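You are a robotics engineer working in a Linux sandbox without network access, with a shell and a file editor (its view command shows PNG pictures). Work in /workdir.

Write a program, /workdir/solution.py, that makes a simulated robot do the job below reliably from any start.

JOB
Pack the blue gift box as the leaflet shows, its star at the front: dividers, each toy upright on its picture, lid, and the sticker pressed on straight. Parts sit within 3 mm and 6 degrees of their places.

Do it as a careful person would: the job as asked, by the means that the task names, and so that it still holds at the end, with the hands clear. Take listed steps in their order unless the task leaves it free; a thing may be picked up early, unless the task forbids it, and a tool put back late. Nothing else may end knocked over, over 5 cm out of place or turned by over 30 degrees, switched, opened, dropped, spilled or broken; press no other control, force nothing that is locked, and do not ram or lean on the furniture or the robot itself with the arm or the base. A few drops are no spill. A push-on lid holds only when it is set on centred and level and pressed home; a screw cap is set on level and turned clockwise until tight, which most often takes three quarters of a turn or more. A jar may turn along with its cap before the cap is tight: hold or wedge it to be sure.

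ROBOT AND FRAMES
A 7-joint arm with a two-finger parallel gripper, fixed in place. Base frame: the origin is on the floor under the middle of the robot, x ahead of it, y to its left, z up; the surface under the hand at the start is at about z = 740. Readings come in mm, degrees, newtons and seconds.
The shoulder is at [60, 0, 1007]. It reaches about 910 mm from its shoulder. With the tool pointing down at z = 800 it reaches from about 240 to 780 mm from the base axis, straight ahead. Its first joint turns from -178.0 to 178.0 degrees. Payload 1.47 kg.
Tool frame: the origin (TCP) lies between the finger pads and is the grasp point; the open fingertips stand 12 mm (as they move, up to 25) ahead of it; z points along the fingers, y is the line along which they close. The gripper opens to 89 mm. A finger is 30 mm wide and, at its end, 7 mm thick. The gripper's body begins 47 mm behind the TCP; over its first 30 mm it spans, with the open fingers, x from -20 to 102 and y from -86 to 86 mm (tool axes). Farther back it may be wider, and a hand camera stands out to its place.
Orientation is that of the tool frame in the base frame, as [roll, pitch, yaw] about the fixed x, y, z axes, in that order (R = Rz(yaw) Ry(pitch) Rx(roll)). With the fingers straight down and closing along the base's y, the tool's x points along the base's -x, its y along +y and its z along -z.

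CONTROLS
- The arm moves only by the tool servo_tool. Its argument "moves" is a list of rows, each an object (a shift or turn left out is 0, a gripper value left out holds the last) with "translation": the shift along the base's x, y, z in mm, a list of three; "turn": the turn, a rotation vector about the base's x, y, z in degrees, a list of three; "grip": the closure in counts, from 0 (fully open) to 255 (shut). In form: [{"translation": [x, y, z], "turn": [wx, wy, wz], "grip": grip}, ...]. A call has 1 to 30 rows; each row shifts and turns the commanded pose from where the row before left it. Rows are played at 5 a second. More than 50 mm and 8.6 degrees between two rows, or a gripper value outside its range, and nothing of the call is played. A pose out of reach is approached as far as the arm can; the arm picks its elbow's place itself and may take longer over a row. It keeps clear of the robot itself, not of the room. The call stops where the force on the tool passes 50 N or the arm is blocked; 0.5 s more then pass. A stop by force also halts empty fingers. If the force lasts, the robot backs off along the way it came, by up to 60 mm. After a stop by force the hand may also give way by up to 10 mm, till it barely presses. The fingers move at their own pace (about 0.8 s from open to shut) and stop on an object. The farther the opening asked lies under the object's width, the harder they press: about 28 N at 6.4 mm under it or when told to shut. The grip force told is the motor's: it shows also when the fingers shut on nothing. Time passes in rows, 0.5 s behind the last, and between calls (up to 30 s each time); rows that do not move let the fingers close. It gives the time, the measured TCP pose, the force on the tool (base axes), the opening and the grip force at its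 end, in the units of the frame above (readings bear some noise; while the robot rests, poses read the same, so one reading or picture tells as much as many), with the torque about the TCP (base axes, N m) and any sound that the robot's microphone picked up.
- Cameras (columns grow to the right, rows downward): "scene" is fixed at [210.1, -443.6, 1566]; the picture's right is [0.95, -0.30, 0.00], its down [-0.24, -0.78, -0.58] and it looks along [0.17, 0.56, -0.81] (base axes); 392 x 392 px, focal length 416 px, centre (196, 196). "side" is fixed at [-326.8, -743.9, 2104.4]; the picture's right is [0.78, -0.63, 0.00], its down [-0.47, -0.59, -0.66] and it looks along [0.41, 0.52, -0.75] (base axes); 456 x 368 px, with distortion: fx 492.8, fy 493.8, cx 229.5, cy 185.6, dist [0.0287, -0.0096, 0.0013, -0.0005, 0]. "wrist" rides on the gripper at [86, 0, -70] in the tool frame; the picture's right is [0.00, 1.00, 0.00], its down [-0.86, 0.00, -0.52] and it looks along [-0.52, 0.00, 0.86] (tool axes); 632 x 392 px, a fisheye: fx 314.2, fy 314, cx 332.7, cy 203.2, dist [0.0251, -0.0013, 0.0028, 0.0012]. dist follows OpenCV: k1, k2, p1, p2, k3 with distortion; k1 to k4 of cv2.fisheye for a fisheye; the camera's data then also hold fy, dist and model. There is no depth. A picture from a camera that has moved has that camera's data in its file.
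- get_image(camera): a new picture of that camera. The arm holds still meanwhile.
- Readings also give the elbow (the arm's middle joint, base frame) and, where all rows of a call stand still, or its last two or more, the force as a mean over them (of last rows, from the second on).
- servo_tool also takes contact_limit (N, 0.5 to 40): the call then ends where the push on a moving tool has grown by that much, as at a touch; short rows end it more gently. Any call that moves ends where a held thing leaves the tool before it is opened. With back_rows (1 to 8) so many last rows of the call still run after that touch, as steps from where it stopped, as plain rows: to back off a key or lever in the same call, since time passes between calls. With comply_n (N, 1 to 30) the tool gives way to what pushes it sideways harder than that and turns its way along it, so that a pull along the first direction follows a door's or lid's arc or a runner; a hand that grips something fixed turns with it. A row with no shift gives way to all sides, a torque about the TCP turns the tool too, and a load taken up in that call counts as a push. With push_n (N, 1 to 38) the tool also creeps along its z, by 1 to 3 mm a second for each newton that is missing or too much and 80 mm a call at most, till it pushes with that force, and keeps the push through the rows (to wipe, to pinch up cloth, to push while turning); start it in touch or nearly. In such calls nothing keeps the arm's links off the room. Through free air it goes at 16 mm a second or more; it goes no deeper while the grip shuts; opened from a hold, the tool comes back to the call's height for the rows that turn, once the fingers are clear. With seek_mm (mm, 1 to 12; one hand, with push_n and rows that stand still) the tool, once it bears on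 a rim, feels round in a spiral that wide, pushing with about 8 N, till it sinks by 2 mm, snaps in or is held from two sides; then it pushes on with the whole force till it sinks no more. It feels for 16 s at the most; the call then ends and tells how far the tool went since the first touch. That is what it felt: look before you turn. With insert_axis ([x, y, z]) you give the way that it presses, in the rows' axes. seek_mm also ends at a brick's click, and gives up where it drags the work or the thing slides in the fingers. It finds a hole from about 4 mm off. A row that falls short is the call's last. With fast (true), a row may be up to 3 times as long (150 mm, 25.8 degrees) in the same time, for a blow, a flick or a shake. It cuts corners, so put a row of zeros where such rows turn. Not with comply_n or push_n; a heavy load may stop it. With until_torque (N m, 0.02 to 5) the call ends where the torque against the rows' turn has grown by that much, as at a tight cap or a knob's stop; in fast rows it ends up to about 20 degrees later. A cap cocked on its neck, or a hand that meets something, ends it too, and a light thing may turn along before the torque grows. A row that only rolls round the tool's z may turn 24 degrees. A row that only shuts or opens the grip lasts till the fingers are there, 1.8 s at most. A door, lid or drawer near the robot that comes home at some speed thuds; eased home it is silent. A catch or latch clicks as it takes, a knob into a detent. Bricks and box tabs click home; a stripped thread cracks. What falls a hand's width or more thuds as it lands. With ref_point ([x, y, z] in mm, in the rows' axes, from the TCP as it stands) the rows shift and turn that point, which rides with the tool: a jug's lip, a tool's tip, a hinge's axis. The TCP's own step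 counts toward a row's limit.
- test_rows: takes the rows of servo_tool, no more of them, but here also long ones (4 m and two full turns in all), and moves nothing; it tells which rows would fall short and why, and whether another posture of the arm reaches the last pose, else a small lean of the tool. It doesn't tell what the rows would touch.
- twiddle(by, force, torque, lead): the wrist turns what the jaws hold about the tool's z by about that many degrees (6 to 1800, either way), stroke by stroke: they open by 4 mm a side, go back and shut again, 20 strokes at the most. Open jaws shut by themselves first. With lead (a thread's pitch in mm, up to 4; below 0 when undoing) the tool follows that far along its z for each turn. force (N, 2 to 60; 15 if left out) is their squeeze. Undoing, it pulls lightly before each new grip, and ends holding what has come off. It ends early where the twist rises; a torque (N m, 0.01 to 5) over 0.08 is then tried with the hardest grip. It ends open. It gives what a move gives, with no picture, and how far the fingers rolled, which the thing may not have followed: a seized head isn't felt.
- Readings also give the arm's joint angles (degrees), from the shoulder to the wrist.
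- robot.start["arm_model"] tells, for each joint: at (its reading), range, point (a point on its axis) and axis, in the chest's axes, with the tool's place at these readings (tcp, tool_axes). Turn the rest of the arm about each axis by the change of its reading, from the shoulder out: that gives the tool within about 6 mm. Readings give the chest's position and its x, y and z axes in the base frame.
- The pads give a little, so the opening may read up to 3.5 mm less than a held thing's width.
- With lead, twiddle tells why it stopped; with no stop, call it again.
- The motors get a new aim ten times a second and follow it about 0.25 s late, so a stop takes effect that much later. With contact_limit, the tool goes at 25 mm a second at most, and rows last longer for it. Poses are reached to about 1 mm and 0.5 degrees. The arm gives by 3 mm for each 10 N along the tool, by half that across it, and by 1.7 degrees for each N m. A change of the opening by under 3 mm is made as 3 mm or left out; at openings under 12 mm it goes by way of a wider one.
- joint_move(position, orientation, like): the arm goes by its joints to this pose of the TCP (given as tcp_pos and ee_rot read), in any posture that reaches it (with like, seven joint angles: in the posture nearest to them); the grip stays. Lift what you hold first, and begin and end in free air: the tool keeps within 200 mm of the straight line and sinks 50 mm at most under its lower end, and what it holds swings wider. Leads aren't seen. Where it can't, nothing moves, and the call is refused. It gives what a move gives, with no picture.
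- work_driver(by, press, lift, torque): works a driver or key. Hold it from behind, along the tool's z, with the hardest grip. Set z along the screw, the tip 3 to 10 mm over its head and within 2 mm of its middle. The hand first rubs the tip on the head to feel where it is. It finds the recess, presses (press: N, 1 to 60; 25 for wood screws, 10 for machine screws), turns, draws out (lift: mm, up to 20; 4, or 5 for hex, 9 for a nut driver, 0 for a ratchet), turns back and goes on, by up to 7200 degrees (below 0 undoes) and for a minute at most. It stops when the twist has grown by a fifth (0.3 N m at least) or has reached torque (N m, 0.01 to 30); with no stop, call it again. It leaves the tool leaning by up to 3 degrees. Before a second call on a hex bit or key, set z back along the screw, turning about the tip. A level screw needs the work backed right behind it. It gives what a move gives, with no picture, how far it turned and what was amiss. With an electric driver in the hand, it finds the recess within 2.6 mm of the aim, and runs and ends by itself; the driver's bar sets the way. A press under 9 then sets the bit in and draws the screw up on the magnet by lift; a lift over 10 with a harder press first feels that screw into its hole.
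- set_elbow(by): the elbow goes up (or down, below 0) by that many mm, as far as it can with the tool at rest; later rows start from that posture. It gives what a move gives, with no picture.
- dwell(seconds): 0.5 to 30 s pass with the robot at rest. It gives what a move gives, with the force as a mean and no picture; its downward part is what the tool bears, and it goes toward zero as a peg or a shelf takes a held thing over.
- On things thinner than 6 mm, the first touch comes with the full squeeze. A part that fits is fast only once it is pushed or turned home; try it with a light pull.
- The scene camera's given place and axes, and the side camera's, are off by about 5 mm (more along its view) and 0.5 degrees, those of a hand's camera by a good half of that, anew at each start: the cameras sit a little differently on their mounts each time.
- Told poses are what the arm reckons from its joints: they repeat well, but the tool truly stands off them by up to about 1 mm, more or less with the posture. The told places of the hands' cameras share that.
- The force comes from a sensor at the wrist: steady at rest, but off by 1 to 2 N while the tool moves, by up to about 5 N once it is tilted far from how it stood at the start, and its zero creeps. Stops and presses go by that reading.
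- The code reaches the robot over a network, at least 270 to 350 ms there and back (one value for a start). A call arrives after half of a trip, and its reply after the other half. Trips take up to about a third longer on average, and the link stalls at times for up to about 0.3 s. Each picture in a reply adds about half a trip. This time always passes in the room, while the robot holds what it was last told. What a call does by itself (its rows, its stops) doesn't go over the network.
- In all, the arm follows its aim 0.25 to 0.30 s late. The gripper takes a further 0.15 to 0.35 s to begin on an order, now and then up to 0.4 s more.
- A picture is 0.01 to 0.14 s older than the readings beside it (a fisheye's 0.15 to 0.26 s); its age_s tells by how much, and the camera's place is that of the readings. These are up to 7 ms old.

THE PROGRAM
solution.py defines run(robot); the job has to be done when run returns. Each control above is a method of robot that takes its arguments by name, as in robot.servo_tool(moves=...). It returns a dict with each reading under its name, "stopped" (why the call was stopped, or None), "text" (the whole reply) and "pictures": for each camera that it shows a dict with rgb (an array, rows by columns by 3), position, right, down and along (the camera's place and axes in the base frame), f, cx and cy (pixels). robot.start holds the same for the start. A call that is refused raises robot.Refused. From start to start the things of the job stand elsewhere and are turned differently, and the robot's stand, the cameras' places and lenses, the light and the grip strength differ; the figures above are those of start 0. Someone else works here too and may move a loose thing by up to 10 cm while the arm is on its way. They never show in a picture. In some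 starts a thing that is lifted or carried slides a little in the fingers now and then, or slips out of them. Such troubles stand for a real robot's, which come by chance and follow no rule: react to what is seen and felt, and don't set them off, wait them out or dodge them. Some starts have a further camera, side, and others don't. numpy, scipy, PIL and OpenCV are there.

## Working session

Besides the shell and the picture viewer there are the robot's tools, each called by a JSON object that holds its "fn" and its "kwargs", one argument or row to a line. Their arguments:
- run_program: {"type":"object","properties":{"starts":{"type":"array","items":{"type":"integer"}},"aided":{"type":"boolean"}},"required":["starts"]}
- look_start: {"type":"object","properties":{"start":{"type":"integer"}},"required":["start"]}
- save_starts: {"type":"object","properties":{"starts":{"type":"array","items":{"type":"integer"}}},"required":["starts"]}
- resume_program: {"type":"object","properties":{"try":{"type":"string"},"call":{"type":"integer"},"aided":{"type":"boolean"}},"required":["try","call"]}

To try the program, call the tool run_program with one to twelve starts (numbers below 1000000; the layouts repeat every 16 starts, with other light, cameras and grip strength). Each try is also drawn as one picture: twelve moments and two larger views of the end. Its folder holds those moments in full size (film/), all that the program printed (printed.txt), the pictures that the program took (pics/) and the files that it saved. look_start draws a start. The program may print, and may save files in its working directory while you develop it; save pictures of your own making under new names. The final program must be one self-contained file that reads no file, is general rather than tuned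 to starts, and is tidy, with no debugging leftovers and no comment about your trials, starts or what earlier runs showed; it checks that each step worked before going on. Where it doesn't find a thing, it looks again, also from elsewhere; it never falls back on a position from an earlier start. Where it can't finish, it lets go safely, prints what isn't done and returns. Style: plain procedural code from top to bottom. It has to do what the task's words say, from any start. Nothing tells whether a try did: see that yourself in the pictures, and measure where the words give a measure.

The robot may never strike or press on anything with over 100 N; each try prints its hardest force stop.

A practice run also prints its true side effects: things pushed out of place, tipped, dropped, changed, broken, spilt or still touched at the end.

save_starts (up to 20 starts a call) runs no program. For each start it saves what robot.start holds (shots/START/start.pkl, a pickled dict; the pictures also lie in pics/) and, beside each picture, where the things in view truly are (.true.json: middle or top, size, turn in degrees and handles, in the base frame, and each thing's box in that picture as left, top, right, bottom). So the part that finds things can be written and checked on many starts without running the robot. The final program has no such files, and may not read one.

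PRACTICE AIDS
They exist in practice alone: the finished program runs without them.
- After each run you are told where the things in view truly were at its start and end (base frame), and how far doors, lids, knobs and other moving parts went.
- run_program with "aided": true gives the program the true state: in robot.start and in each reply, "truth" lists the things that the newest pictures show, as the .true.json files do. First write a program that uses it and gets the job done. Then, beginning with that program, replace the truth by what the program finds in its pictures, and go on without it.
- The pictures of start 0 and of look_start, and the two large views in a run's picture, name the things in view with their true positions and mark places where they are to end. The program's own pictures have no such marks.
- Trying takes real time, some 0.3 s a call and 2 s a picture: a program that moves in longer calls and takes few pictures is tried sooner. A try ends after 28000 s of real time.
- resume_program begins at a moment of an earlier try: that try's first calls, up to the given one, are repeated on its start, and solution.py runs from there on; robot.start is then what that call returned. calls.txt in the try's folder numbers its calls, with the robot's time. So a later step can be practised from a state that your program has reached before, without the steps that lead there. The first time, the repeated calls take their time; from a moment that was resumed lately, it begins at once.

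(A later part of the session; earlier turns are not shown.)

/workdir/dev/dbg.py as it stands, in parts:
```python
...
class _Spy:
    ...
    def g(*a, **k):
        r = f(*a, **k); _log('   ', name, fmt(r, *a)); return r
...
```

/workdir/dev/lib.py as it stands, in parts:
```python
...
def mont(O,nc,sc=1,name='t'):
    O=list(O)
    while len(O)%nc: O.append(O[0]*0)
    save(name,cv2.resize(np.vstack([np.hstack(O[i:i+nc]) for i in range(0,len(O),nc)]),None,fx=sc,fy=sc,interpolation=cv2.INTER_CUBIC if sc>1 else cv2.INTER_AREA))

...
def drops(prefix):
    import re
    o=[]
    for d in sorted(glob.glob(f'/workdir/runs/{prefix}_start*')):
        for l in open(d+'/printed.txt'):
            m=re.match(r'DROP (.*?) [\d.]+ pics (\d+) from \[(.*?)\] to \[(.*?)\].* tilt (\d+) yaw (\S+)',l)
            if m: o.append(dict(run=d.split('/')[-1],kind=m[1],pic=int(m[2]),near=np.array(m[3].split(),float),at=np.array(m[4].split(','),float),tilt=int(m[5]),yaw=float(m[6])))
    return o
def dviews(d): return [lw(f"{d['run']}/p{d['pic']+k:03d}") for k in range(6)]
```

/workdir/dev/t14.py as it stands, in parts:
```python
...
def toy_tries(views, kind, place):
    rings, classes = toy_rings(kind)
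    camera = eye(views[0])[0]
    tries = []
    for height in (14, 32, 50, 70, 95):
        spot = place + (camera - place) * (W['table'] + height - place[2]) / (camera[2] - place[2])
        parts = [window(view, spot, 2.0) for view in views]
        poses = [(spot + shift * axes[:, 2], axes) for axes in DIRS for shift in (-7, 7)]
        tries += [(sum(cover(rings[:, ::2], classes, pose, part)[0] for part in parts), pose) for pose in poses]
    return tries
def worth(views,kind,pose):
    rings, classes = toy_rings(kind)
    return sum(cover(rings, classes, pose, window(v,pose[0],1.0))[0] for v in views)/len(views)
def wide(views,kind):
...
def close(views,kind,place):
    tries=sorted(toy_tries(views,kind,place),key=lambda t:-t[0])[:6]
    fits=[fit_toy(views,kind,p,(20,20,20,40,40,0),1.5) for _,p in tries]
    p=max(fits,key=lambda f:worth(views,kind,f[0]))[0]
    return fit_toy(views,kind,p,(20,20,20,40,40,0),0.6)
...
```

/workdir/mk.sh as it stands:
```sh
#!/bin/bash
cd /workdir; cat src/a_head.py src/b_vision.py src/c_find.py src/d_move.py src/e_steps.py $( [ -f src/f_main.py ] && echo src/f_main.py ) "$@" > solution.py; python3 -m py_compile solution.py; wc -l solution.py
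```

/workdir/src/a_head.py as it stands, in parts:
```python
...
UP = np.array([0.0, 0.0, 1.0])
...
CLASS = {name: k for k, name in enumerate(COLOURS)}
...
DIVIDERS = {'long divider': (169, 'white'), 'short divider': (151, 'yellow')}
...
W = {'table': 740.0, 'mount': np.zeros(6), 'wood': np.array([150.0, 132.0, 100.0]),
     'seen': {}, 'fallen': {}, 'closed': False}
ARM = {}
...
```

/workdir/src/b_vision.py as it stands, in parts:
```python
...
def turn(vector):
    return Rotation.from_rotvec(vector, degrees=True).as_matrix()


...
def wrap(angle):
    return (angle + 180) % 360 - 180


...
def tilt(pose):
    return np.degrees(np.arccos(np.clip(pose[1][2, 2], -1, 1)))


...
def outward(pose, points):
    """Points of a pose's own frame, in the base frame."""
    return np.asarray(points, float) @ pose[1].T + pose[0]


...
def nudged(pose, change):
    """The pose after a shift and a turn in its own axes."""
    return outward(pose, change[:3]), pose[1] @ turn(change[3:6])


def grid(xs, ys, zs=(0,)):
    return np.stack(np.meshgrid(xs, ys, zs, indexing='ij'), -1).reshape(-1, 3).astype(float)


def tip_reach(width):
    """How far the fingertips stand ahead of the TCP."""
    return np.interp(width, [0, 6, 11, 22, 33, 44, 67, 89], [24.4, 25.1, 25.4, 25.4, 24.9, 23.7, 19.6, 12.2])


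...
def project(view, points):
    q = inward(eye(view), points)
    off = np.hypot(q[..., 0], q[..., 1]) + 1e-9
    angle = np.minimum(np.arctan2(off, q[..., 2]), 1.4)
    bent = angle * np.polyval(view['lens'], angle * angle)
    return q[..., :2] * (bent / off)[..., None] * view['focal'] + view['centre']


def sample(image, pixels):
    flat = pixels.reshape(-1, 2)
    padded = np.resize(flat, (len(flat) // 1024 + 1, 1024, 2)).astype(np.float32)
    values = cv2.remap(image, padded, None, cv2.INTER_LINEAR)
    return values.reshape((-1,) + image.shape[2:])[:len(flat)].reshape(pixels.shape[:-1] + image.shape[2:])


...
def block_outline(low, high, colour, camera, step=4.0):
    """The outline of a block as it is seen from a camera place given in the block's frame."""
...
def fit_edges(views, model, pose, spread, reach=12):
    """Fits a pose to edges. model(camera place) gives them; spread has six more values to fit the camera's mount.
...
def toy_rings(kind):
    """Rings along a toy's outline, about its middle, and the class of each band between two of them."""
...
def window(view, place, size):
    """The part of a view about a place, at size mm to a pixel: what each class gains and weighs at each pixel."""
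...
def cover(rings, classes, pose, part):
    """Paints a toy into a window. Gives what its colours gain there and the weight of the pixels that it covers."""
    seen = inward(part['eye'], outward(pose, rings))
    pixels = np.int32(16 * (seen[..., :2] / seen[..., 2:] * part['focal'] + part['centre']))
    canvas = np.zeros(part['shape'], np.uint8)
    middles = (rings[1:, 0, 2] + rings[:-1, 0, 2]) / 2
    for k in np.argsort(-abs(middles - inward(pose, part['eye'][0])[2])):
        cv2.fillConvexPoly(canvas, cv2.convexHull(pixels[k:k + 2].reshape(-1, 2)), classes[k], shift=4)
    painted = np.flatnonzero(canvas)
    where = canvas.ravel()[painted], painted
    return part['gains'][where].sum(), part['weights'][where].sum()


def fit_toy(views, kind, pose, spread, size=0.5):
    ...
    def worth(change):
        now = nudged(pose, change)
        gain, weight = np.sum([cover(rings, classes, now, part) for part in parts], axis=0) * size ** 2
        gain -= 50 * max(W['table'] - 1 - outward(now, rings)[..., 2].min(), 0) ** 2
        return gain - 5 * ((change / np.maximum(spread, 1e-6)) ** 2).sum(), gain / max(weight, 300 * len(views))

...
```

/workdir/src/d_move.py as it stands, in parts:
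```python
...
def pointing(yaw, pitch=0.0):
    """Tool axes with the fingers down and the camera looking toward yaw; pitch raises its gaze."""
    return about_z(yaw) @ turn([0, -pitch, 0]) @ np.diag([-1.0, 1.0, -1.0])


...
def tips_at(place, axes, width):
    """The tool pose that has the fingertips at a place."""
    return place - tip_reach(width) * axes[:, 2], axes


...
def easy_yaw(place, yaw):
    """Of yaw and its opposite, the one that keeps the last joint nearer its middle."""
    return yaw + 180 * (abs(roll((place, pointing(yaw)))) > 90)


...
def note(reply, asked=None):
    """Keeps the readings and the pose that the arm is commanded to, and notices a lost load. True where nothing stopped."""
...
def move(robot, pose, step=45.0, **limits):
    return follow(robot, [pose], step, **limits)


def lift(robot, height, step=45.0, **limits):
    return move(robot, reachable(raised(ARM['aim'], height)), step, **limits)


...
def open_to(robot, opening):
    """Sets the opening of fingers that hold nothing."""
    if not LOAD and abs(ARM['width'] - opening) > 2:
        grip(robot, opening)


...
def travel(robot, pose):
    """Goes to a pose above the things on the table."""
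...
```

View /workdir/v/t.png

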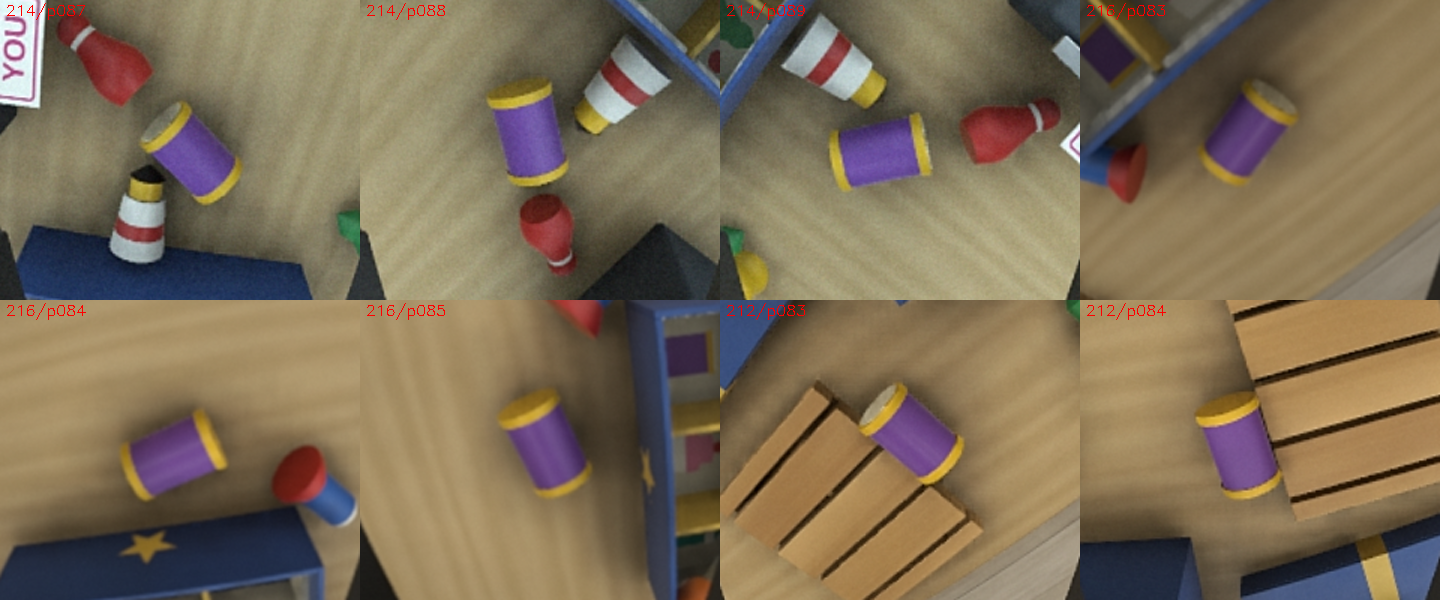

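```bash
cd /workdir; python3 - <<'E'
def sub(f, a, b):
    s=open(f).read(); assert s.count(a)==1, (f, a, s.count(a)); open(f,'w').write(s.replace(a,b))
sub('src/b_vision.py', '''    """Paints a toy into a window. Gives what its colours gain there and the weight of the pixels that it covers."""''',
 '''    """Paints a toy into a window. Gives, for each class, what it gains there and the weight of the pixels it covers."""''')
sub('src/b_vision.py', '''    return part['gains'][where].sum(), part['weights'][where].sum()
''', '''    return np.array([np.bincount(where[0], part[name][where], len(CLASS)) for name in ('gains', 'weights')])


def likeness(views, kind, pose):
    """How well the views show each one of a toy's colours at a pose, from 0 to 1."""
    gains, weights = sum(cover(*toy_rings(kind), pose, window(view, pose[0], 1.0)) for view in views)
    shares = (gains + weights + 2) / (2 * weights + 40)
    return np.exp(np.average(np.log(shares), weights=np.sqrt(weights) + 1e-6))
''')
sub('src/b_vision.py', '''        gain, weight = np.sum([cover(rings, classes, now, part) for part in parts], axis=0) * size ** 2
''', '''        gain, weight = sum(cover(rings, classes, now, part) for part in parts).sum(1) * size ** 2
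''')
E
cd dev; sed -i 's/pose, part)\[0\] for part/pose, part)[0].sum() for part/; s/window(v,pose\[0\],1.0))\[0\] for/window(v,pose[0],1.0))[0].sum() for/' t14.py; cat > t15.py <<'E'
from t14 import *
import lib
for d in drops('033'):
    V=dviews(d); box=W['seen']['box']
    P,Q=close(V[2:5],d['kind'],d['at']); out=[f"TRUE {Q:.2f}/{likeness(V[2:5],d['kind'],P):.2f} |"]
    for k2,cell in W['cells'].items():
        pl=outward(box,(*cell,8))
        if np.linalg.norm((pl-d['at'])[:2])>110 or k2 not in ('rocket','lighthouse','cupcake'): continue
        P,Q=close(V[2:5],k2,pl)
        real=[t for t in V[2]['rec']['truth'] if k2 in t['name'] and np.linalg.norm(t['centre']-P[0])<12]
        out.append(f"{k2[:4]}{'*' if real else ''} {Q:.2f}/{likeness(V[2:5],k2,P):.2f}")
    print(d['run'][-3:],d['kind'],' '.join(out),flush=True)
E
timeout 570 python3 t15.py
```

```text
212 rocket TRUE 0.87/0.88 |
212 tree TRUE 0.84/0.87 | cupc 0.01/0.30
212 skittle TRUE 0.89/0.88 | rock 0.60/0.24 ligh -0.03/0.27 cupc 0.20/0.51
212 toadstool TRUE 0.73/0.82 | rock -0.21/0.09
212 lighthouse TRUE 0.44/0.60 | rock -0.23/0.34 ligh 0.51/0.33 cupc 0.19/0.52
212 bell TRUE 0.81/0.86 |
212 cupcake TRUE 0.85/0.83 | rock -0.30/0.13 ligh -0.07/0.41
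212 drum TRUE 0.88/0.87 |
213 rocket TRUE 0.85/0.87 |
213 tree TRUE 0.47/0.72 | ligh 0.32/0.25 cupc 0.13/0.11
213 skittle TRUE 0.83/0.71 |
213 toadstool TRUE 0.84/0.89 |
213 lighthouse TRUE 0.70/0.71 |
213 bell TRUE 0.88/0.91 |
213 tower TRUE 0.86/0.88 |
213 cupcake TRUE 0.62/0.79 | ligh 0.07/0.21
213 drum TRUE 0.58/0.75 |
214 rocket TRUE 0.83/0.87 | rock -0.10/0.41 ligh 0.15/0.30 cupc 0.14/0.24
214 tree TRUE 0.82/0.86 | rock 0.07/0.25
214 skittle TRUE 0.77/0.82 |
214 toadstool TRUE 0.85/0.89 |
214 lighthouse TRUE 0.66/0.70 | rock 0.37/0.49
214 bell TRUE 0.83/0.88 | rock 0.26/0.21
214 tower TRUE 0.89/0.89 |
214 cupcake TRUE 0.85/0.88 | cupc -0.04/0.11
214 drum TRUE 0.86/0.75 |
215 rocket TRUE 0.83/0.87 |
215 tree TRUE 0.30/0.63 | rock -0.18/0.10 ligh 0.34/0.34
215 skittle TRUE 0.79/0.81 |
215 toadstool TRUE 0.82/0.88 |
215 lighthouse TRUE 0.76/0.56 |
215 tower TRUE 0.90/0.90 |
215 cupcake TRUE 0.86/0.89 |
215 drum TRUE 0.75/0.66 | ligh 0.12/0.36 cupc -0.05/0.12
216 rocket TRUE 0.81/0.87 | cupc -0.02/0.11
216 tree TRUE 0.66/0.81 | rock -0.27/0.33 ligh 0.13/0.23 cupc 0.18/0.50
216 skittle TRUE 0.69/0.75 | ligh 0.21/0.19
216 toadstool TRUE 0.86/0.89 | rock -0.48/0.20 ligh 0.40/0.25 cupc -0.05/0.38
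216 lighthouse TRUE 0.63/0.59 | rock -0.05/0.12
216 bell TRUE 0.91/0.92 |
216 tower TRUE 0.86/0.88 |
216 drum TRUE 0.85/0.74 | cupc -0.24/0.19
```

```bash
cd /workdir; sed -i 's/shares = (gains + weights + 2) \/ (2 \* weights + 40)/shares = (gains + weights + 20) \/ (2 * weights + 40)/' src/b_vision.py; cd dev; cat > t16.py <<'E'
from lib import *
def plate_terms(kind):
    length, colour = DIVIDERS[kind]
    xs = np.linspace(3 - length / 2, length / 2 - 3, 8)
    halo = np.vstack([grid(xs, (0,), (-42, 6)), grid(xs, (-7, 7), (-18,)), grid((-length / 2 - 6, length / 2 + 6), (0,), (-5, -18, -31, -12, -24))])
    return [(grid(xs, (0,), (-4, -18, -32)), [colour], 1.0), (halo, [colour], -0.7)]
def plate_edges(kind, camera):
    length, colour = DIVIDERS[kind]
    return block_outline((-length / 2, -1.5, -36), (length / 2, 1.5, 0), colour, camera, 3)
def hunt(views, terms, near, wobble, avoid=()):
    rng = np.random.default_rng(0)
    marks = np.vstack([t[0] for t in terms]); middle = marks.mean(0)
    def worth(x, layers):
        axes = Rotation.from_euler('xyz', x[:, 3:], True).as_matrix()
        score = 0
        for (pts, _, weight), ls in zip(terms, layers):
            P = x[:, None, :3] + (pts - middle) @ axes.transpose(0, 2, 1)
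            score = score + weight * np.mean([sample(l, project(v, P)) for v, l in zip(views, ls)], axis=(0, 2))
            if weight > 0:
                score = score - 0.02 * np.maximum(W['table'] - P[..., 2].min(1), 0)
        for a in avoid:
            score = score - (np.linalg.norm(x[:, :3] - a, axis=1) < 12)
        return score
    x = np.append(near[:2], [W['table'] + 45, 0, 0, 0]) + rng.uniform(-1, 1, (12000, 6)) * [100, 100, 42, wobble, 50, 90]
    for blur, keep, step in ((6, 500, 8), (3, 200, 4), (1.5, 60, 2)):
        layers = [[cv2.GaussianBlur(sum(v['class'][CLASS[n]] for n in names) * v['free'] + 0.4 * (1 - v['free']), (0, 0), blur) for v in views] for _, names, _ in terms]
        s = worth(x, layers); o = np.argsort(-s)[:keep]; x, s = x[o], s[o]
        for _ in range(12000 // keep * 2 if keep > 100 else 80):
            y = x + rng.normal(0, step, x.shape) * [1, 1, 1, 3, 0.7, 0.7] * rng.uniform(0.2, 1.2, (keep, 1))
            t = worth(y, layers); b = t > s; x[b], s[b] = y[b], t[b]
    out = []
    for k in np.argsort(-s):
        if all(np.linalg.norm((x[k] - y)[:3]) > 6 or abs(wrap(2 * (x[k] - y)[3])) > 30 for y, _ in out): out.append((x[k], s[k]))
    R = lambda y: Rotation.from_euler('xyz', y[3:], True).as_matrix()
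    return [((y[:3] - R(y) @ middle, R(y)), q) for y, q in out[:4]]
def draw(im, v, kind, P, col=(0,255,0)):
    L = DIVIDERS[kind][0] / 2
    pts = np.vstack([np.linspace(a, b, 12) for a, b in (((-L,0,0),(L,0,0)),((L,0,0),(L,0,-36)),((L,0,-36),(-L,0,-36)),((-L,0,-36),(-L,0,0)))])
    cv2.polylines(im, [np.int32(project(v, outward(P, pts)) * 16)], True, col, 1, cv2.LINE_AA, 4)
    cv2.circle(im, tuple(np.int32(project(v, P[0]))), 3, (255,0,0), -1)
def slots_on_top(views, kind, pose):
    x = 27.75 if kind == 'long divider' else 24.75
    def shown(zs):
        spots = grid((-x, x), (0,), zs)
        total = 0
        for v in views:
            c = [np.log(sample(v['rgb'], project(v, outward(pose, spots[:, None] + [[d, 0, 0] for d in ds]))) + 10) for ds in ((-1.5, -0.75, 0, 0.75, 1.5), (-6, 6))]
            total += np.linalg.norm(c[0] - c[1].mean(1, keepdims=True), axis=-1).max(1).mean()
        return total / len(views)
    return shown((-5, -8, -11)), shown((-31, -28, -25))
if __name__ == '__main__':
  O = []
  for d in drops('032'):
    V = dviews(d); kind = d['kind']; t = time.time()
    avoid = [np.array(t_['centre']) for v in V for t_ in v['rec']['truth'] if kind in t_['name'] and np.linalg.norm(t_['centre'] - d['at']) > 13]
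    F = hunt(V[2:5], plate_terms(kind), d['near'], 90, avoid); t1 = time.time() - t
    G = [fit_edges(V[2:5], partial(plate_edges, kind), p, (8, 8, 8, 15, 8, 8), 8)[:2] for p, s in F]
    k = max(range(len(G)), key=lambda k: G[k][1] + F[k][1]); P, Q = G[k]
    a, b = slots_on_top(V[2:5], kind, P)
    if (a > b) != (kind == 'long divider'): P = nudged(P, np.array([0, 0, -36, 180, 0, 0]))
    print(d['run'][-3:], kind[:5], d['tilt'], '|', ' '.join(f"{s:.2f}/{g[1]:.2f}/{np.linalg.norm(outward(g[0],(0,0,-18))-d['at']):.0f}" for (p, s), g in zip(F, G)), '| err', outward(P, (0, 0, -18)) - d['at'], f'tilt {tilt(P):.0f} slots {a:.2f} {b:.2f} {t1:.1f}s', flush=True)
    im = V[2]['raw'].copy(); draw(im, V[2], kind, P); O.append(im[:340, 116:536])
  mont(O, 5, 0.75)
E
timeout 570 python3 t16.py
```

```text
206 long  64 | 0.63/0.73/2 0.57/0.73/2 0.51/0.73/2 0.50/0.59/25 | err [ 0.12 -0.14  1.83] tilt 61 slots 0.01 1.56 1.2s
206 long  60 | 0.56/0.51/1 0.55/0.51/1 0.53/0.37/22 0.53/0.38/20 | err [-0.32 -0.52  1.03] tilt 60 slots 1.55 0.01 1.2s
206 short 85 | 0.69/0.88/1 | err [-0.81 -0.78  0.85] tilt 81 slots 1.66 0.02 1.2s
206 short 59 | 0.69/0.90/1 0.69/0.90/1 0.58/0.90/1 0.57/0.90/1 | err [-0.5  -0.57  1.27] tilt 59 slots 0.94 0.06 1.2s
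207 long  46 | 0.66/0.75/1 0.51/0.75/1 0.49/0.28/13 0.45/0.12/126 | err [1.04 0.7  0.3 ] tilt 46 slots 1.67 0.04 1.2s
207 long  47 | 0.61/0.68/2 0.55/0.70/34 0.53/0.67/2 0.49/0.60/46 | err [-0.57  1.14  0.99] tilt 43 slots 0.93 0.04 1.2s
207 short 14 | 0.68/0.77/1 0.53/0.55/18 0.52/0.74/88 0.52/0.60/9 | err [0.09 0.84 1.22] tilt 14 slots 0.04 0.43 1.2s
207 short 23 | 0.54/0.81/66 0.54/0.38/57 0.53/0.38/57 0.53/0.81/66 | err [-60.18  -6.31 -25.38] tilt 99 slots 1.36 0.02 1.2s
208 long  0 | 0.46/0.31/139 0.45/0.35/131 0.44/0.43/136 0.43/0.45/126 | err [-120.65   33.71  -15.78] tilt 112 slots 0.04 0.04 1.2s
208 long  0 | 0.54/0.66/1 0.50/0.19/104 0.49/0.29/96 0.49/0.22/124 | err [-1.   -0.7  -0.28] tilt 1 slots 0.58 0.12 1.2s
208 short 93 | 0.67/0.78/1 0.67/0.78/1 | err [-0.88 -0.84  0.76] tilt 97 slots 1.46 0.03 1.2s
208 short 107 | 0.57/0.54/1 0.57/0.54/1 | err [-1.04 -0.56  0.42] tilt 107 slots 1.50 0.03 1.2s
209 long  58 | 0.61/0.76/1 0.61/0.76/1 0.59/0.76/1 0.56/0.76/1 | err [-0.09 -0.26 -0.52] tilt 58 slots 0.93 0.02 1.2s
209 short 98 | 0.70/0.87/1 | err [ 0.13 -0.11  0.73] tilt 101 slots 0.02 1.44 1.2s
209 short 81 | 0.70/0.91/1 0.70/0.91/1 | err [ 0.94 -0.3  -0.64] tilt 82 slots 0.02 1.75 1.2s
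210 short 90 | 0.71/0.88/1 | err [-0.38  0.17  1.06] tilt 92 slots 1.43 0.02 1.2s
211 long  38 | 0.54/0.49/1 0.52/0.25/76 0.51/0.23/115 0.51/0.43/84 | err [ 0.39 -0.42 -1.14] tilt 38 slots 0.29 0.06 1.3s
211 long  0 | 0.45/0.58/1 0.40/0.22/126 0.40/0.42/114 0.38/0.22/123 | err [-1.26  0.56 -0.02] tilt 1 slots 0.92 0.30 1.2s
211 short 1 | 0.63/0.92/1 0.50/0.92/1 0.49/0.68/18 0.48/0.72/11 | err [ 0.07 -0.11 -0.56] tilt 1 slots 0.06 0.38 1.2s
211 short 90 | 0.54/0.47/2 0.54/0.47/2 0.54/0.31/28 0.53/0.47/2 | err [-0.37 -0.57  1.87] tilt 86 slots 0.03 2.50 1.1s
```

View /workdir/v/t.png

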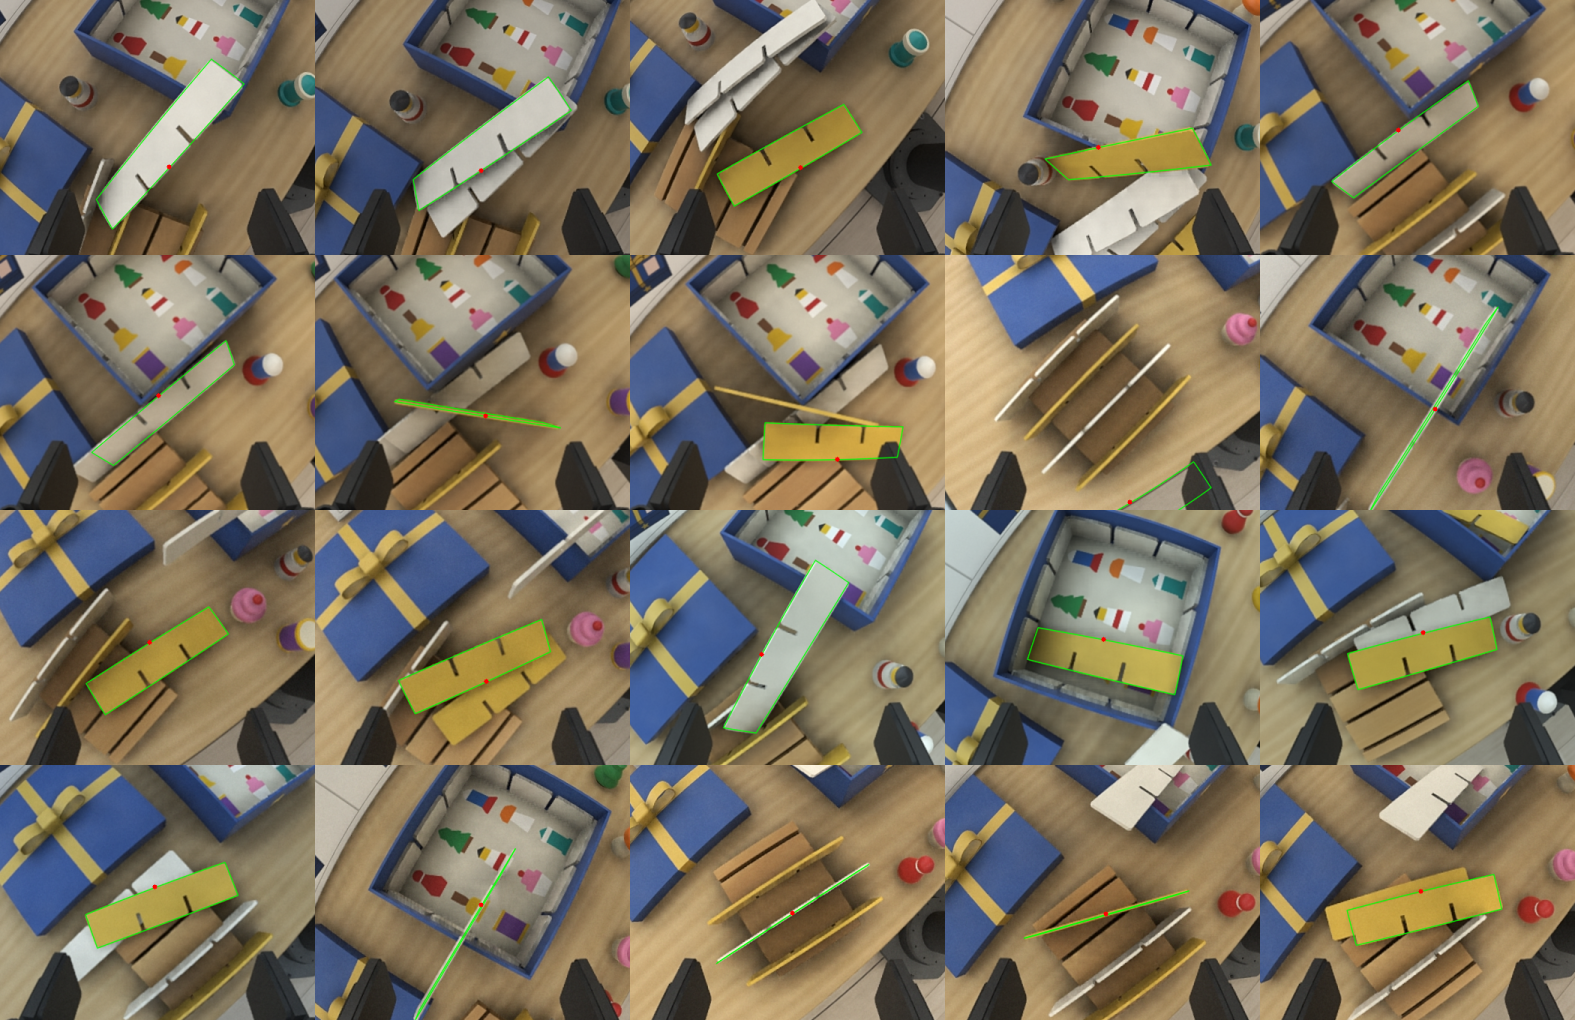

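```bash
cd /workdir; cat > dev/x3.py <<'E'


def run(robot):
    note(robot.start)
    spot = np.array([470.0, -350.0, 740.0])
    for opening, yaw, lean, pitch in [(20, 0, 0, 0)] + [(20, 0, a, 0) for a in (-25, -35, -45, -55, -63)] + [(46, 0, a, 0) for a in (-20, -35, -50)] + [(40, -90, 0, a) for a in (-35, -45, -55)] + [(40, 90, 0, a) for a in (45, 55, 65, 72)]:
        open_to(robot, opening)
        y = easy_yaw(spot, yaw) if lean else yaw
        axes = pointing(y, pitch)
        if lean:
            axes = turn([-lean, 0, 0]) @ axes
        travel(robot, tips_at(spot + 150 * UP, pointing(y), opening))
        move(robot, tips_at(spot + 110 * UP, axes, opening))
        move(robot, tips_at(spot + 70 * UP, axes, opening))
        r0 = robot.dwell(seconds=0.5)
        move(robot, tips_at(spot - 5 * UP, axes, opening), 2, contact_limit=4)
        h = outward(ARM['pose'], (0, 0, tip_reach(opening)))[2] - 740
        r1 = robot.servo_tool(moves=[{'translation': [0, 0, -0.5]}] * 4 + [{}] * 3)
        F = np.subtract(r1['contact_force'], r0['contact_force']); T = np.subtract(r1['wrist_torque'], r0['wrist_torque'])
        print(opening, lean, pitch, 'z', ARM['pose'][1][:, 2].round(2).tolist(), 'h %.1f' % h, 'F', F, 'arm', np.array([-T[1], T[0]]) / F[2] * 1000, 'q', [int(a) for a in r1['joint angles']])
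        note(r1)
        lift(robot, 90)
        move(robot, tips_at(spot + 150 * UP, pointing(y), opening))
E
./mk.sh dev/x3.py dev/dbg.py
```

```text
1354 solution.py
```

{"fn": "run_program", "kwargs": {
  "starts": [0],
  "aided": true
}}

```text
start 0: the program ran to its end; ended at 350 s after 150 calls; force stops 0; side effects: none; picture: runs/034_start0/film.png
truly, at the start (base frame, mm): toy gift box middle [479.0, 163.0, 771.0], turned -89.0 degrees; long divider middle [356.0, 451.0, 763.0], turned -77.0 degrees; short divider middle [323.0, 444.0, 763.0], turned -77.0 degrees; long divider middle [423.0, 466.0, 763.0], turned -77.0 degrees; short divider middle [390.0, 459.0, 763.0], turned -77.0 degrees; wooden skittle middle [333.0, -241.0, 766.0], turned -172.0 degrees; wooden tree middle [415.0, -26.0, 766.0], turned -120.0 degrees; wooden rocket middle [562.0, -111.0, 766.0], turned -168.0 degrees; wooden bell middle [590.0, 23.0, 766.0], turned 13.0 degrees; wooden lighthouse middle [356.0, 197.0, 766.0], turned 69.0 degrees; wooden toadstool middle [279.0, 25.0, 766.0], turned -101.0 degrees; wooden drum middle [290.0, 252.0, 763.0], turned -27.0 degrees; wooden cupcake middle [349.0, 280.0, 766.0], turned -160.0 degrees; wooden tower middle [391.0, -210.0, 766.0], turned -69.0 degrees; ribboned lid middle [547.0, 405.0, 762.0], turned -90.0 degrees; gift sticker middle [610.0, -116.0, 816.0], turned -96.0 degrees
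truly, at the end (base frame, mm): toy gift box middle [479.0, 163.0, 771.0], turned -89.0 degrees; long divider middle [356.0, 451.0, 763.0], turned -77.0 degrees; short divider middle [323.0, 444.0, 763.0], turned -77.0 degrees; long divider middle [423.0, 466.0, 763.0], turned -77.0 degrees; short divider middle [390.0, 459.0, 763.0], turned -77.0 degrees; wooden skittle middle [333.0, -241.0, 766.0], turned -172.0 degrees; wooden tree middle [415.0, -26.0, 766.0], turned -120.0 degrees; wooden rocket middle [562.0, -111.0, 766.0], turned -168.0 degrees; wooden bell middle [590.0, 23.0, 766.0], turned 13.0 degrees; wooden lighthouse middle [356.0, 197.0, 766.0], turned 69.0 degrees; wooden toadstool middle [279.0, 25.0, 766.0], turned -101.0 degrees; wooden drum middle [290.0, 252.0, 763.0], turned -27.0 degrees; wooden cupcake middle [349.0, 280.0, 766.0], turned -160.0 degrees; wooden tower middle [391.0, -210.0, 766.0], turned -69.0 degrees; ribboned lid middle [547.0, 405.0, 762.0], turned -90.0 degrees; gift sticker middle [610.0, -116.0, 816.0], turned -96.0 degrees
20 0 0 z [0.0, -0.0, -1.0] h 0.1 F [-1.6  1.1  4.2] arm [ 2.4 16.7] q [-37, 30, -3, 112, 2, 37, 137]
20 -25 0 z [0.0, 0.42, -0.91] h 6.2 F [ 1.1 -0.9  3.6] arm [-2.8 -2.8] q [-50, 43, 3, 87, 15, 68, -55]
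20 -35 0 z [-0.01, 0.57, -0.82] h 7.8 F [-1.6 -1.2  3.6] arm [ 16.7 -19.4] q [-52, 51, 2, 74, 19, 82, -57]
20 -45 0 z [0.0, 0.71, -0.71] h 10.5 F [-1.4 -1.8  4.8] arm [ -2.1 -10.4] q [-55, 63, 3, 57, 22, 96, -57]
20 -55 0 z [0.01, 0.82, -0.57] h 14.0 F [-0.5 -2.   4. ] arm [-10.  -12.5] q [-62, 85, 31, 25, 3, 115, -45]
20 -63 0 z [0.01, 0.85, -0.53] h 54.8 F [0.4 0.2 0.3] arm [-100.  -133.3] q [-65, 83, 41, 25, -1, 119, -41]
46 -20 0 z [0.0, 0.34, -0.94] h 9.2 F [-1.2 -1.5  4.3] arm [-23.3 -27.9] q [-76, 46, 37, 93, -14, 62, -36]
46 -35 0 z [-0.0, 0.57, -0.82] h 14.9 F [ 0.5 -1.4  2.8] arm [-10.7 -21.4] q [-75, 57, 37, 75, -7, 80, -42]
46 -50 0 z [-0.0, 0.77, -0.64] h 22.8 F [-0.6 -1.2  3.3] arm [ -9.1 -24.2] q [-69, 73, 35, 47, 0, 103, -44]
40 0 -35 z [0.0, 0.57, -0.82] h 8.8 F [-1.2  1.2  5.1] arm [-15.7   7.8] q [-53, 51, 4, 74, 18, 81, -147]
40 0 -45 z [0.0, 0.7, -0.71] h 10.9 F [-1.1  0.8  4.7] arm [-8.5 19.1] q [-56, 62, 6, 58, 20, 95, -146]
40 0 -55 z [-0.0, 0.82, -0.57] h 12.7 F [ 0.7 -1.5  4.4] arm [-4.5 -2.3] q [-63, 84, 33, 27, 2, 114, -135]
40 0 45 z [-0.0, 0.71, -0.71] h 10.8 F [-1.2  0.9  4.7] arm [-12.8  17. ] q [-55, 62, 4, 57, 21, 96, 32]
40 0 55 z [0.01, 0.82, -0.58] h 26.8 F [-1.6  1.7  3.7] arm [ -0.  -89.2] q [-57, 82, 8, 23, 24, 117, 40]
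solution.py:1260: RuntimeWarning: divide by zero encountered in divide
  print(opening, lean, pitch, 'z', ARM['pose'][1][:, 2].round(2).tolist(), 'h %.1f' % h, 'F', F, 'arm', np.array([-T[1], T[0]]) / F[2] * 1000, 'q', [int(a) for a in r1['joint angles']])
40 0 65 z [0.01, 0.87, -0.5] h 42.0 F [0.1 0.2 0. ] arm [-inf -inf] q [-66, 84, 41, 27, 0, 118, 47]
40 0 72 z [0.01, 0.87, -0.5] h 83.1 F [ 0.2 -0.1  0.1] arm [-200.    0.] q [-66, 82, 44, 26, -1, 121, 51]
cpu 0 pics 0
```

```bash
cd /workdir; ls; ls src dev runs | head -150; wc -l src/*; cat mk.sh
```

```text
__pycache__
common_x.py
dev
ex1.py
ex2.py
ex3.py
ex4.py
ex5.py
ex6.py
ex7.py
mk.sh
mont.py
pics
runs
shots
solution.py
src
src_bak1
src_bak2
start0
truth_tab.py
v
dev:
c1.py
c2.py
c3.py
cal.pkl
cal0.npy
cal0.py
dbg.py
f1.py
f2.py
f3.py
f4.py
f5.py
f6.py
judge.py
k1.py
k2.py
k3.py
lg.sh
lib.py
m.py
m1.py
m2.py
m3.py
mo.py
pv.py
show.sh
t1.py
t10.py
t11.py
t12.py
t13.py
t14.py
t15.py
t16.py
t2.py
t3.py
t4.py
t5.py
t6.py
t7.py
t8.py
t9.py
tr.py
v1.py
vis.py
x1.py
x2.py
x3.py

runs:
002_start5
003_start0
004_start0
005_start0
006_start0
007_start0
008_start0
009_start0
010_start0
011_start17
011_start19
011_start22
012_start21
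012_start23
012_start24
012_start25
012_start31
012_start33
013_start0
014_start0
015_start0
016_start0
017_start1
017_start2
017_start3
017_start4
018_start0
019_start5
023_start0
024_start0
024_start2
025_start0
025_start2
026_start0
027_start0
027_start2
028_start0
028_start2
028_start5
029_start10
029_start11
029_start5
029_start6
030_start10
030_start11
030_start13
030_start5
030_start6
031_start200
031_start201
031_start202
031_start203
031_start204
031_start205
032_start206
032_start207
032_start208
032_start209
032_start210
032_start211
033_start212
033_start213
033_start214
033_start215
033_start216
034_start0

src:
a_head.py
b_vision.py
c_find.py
d_move.py
e_steps.py
f_main.py
   77 src/a_head.py
  317 src/b_vision.py
  189 src/c_find.py
  148 src/d_move.py
  470 src/e_steps.py
   39 src/f_main.py
 1240 total
#!/bin/bash
cd /workdir; cat src/a_head.py src/b_vision.py src/c_find.py src/d_move.py src/e_steps.py $( [ -f src/f_main.py ] && echo src/f_main.py ) "$@" > solution.py; python3 -m py_compile solution.py; wc -l solution.py
```

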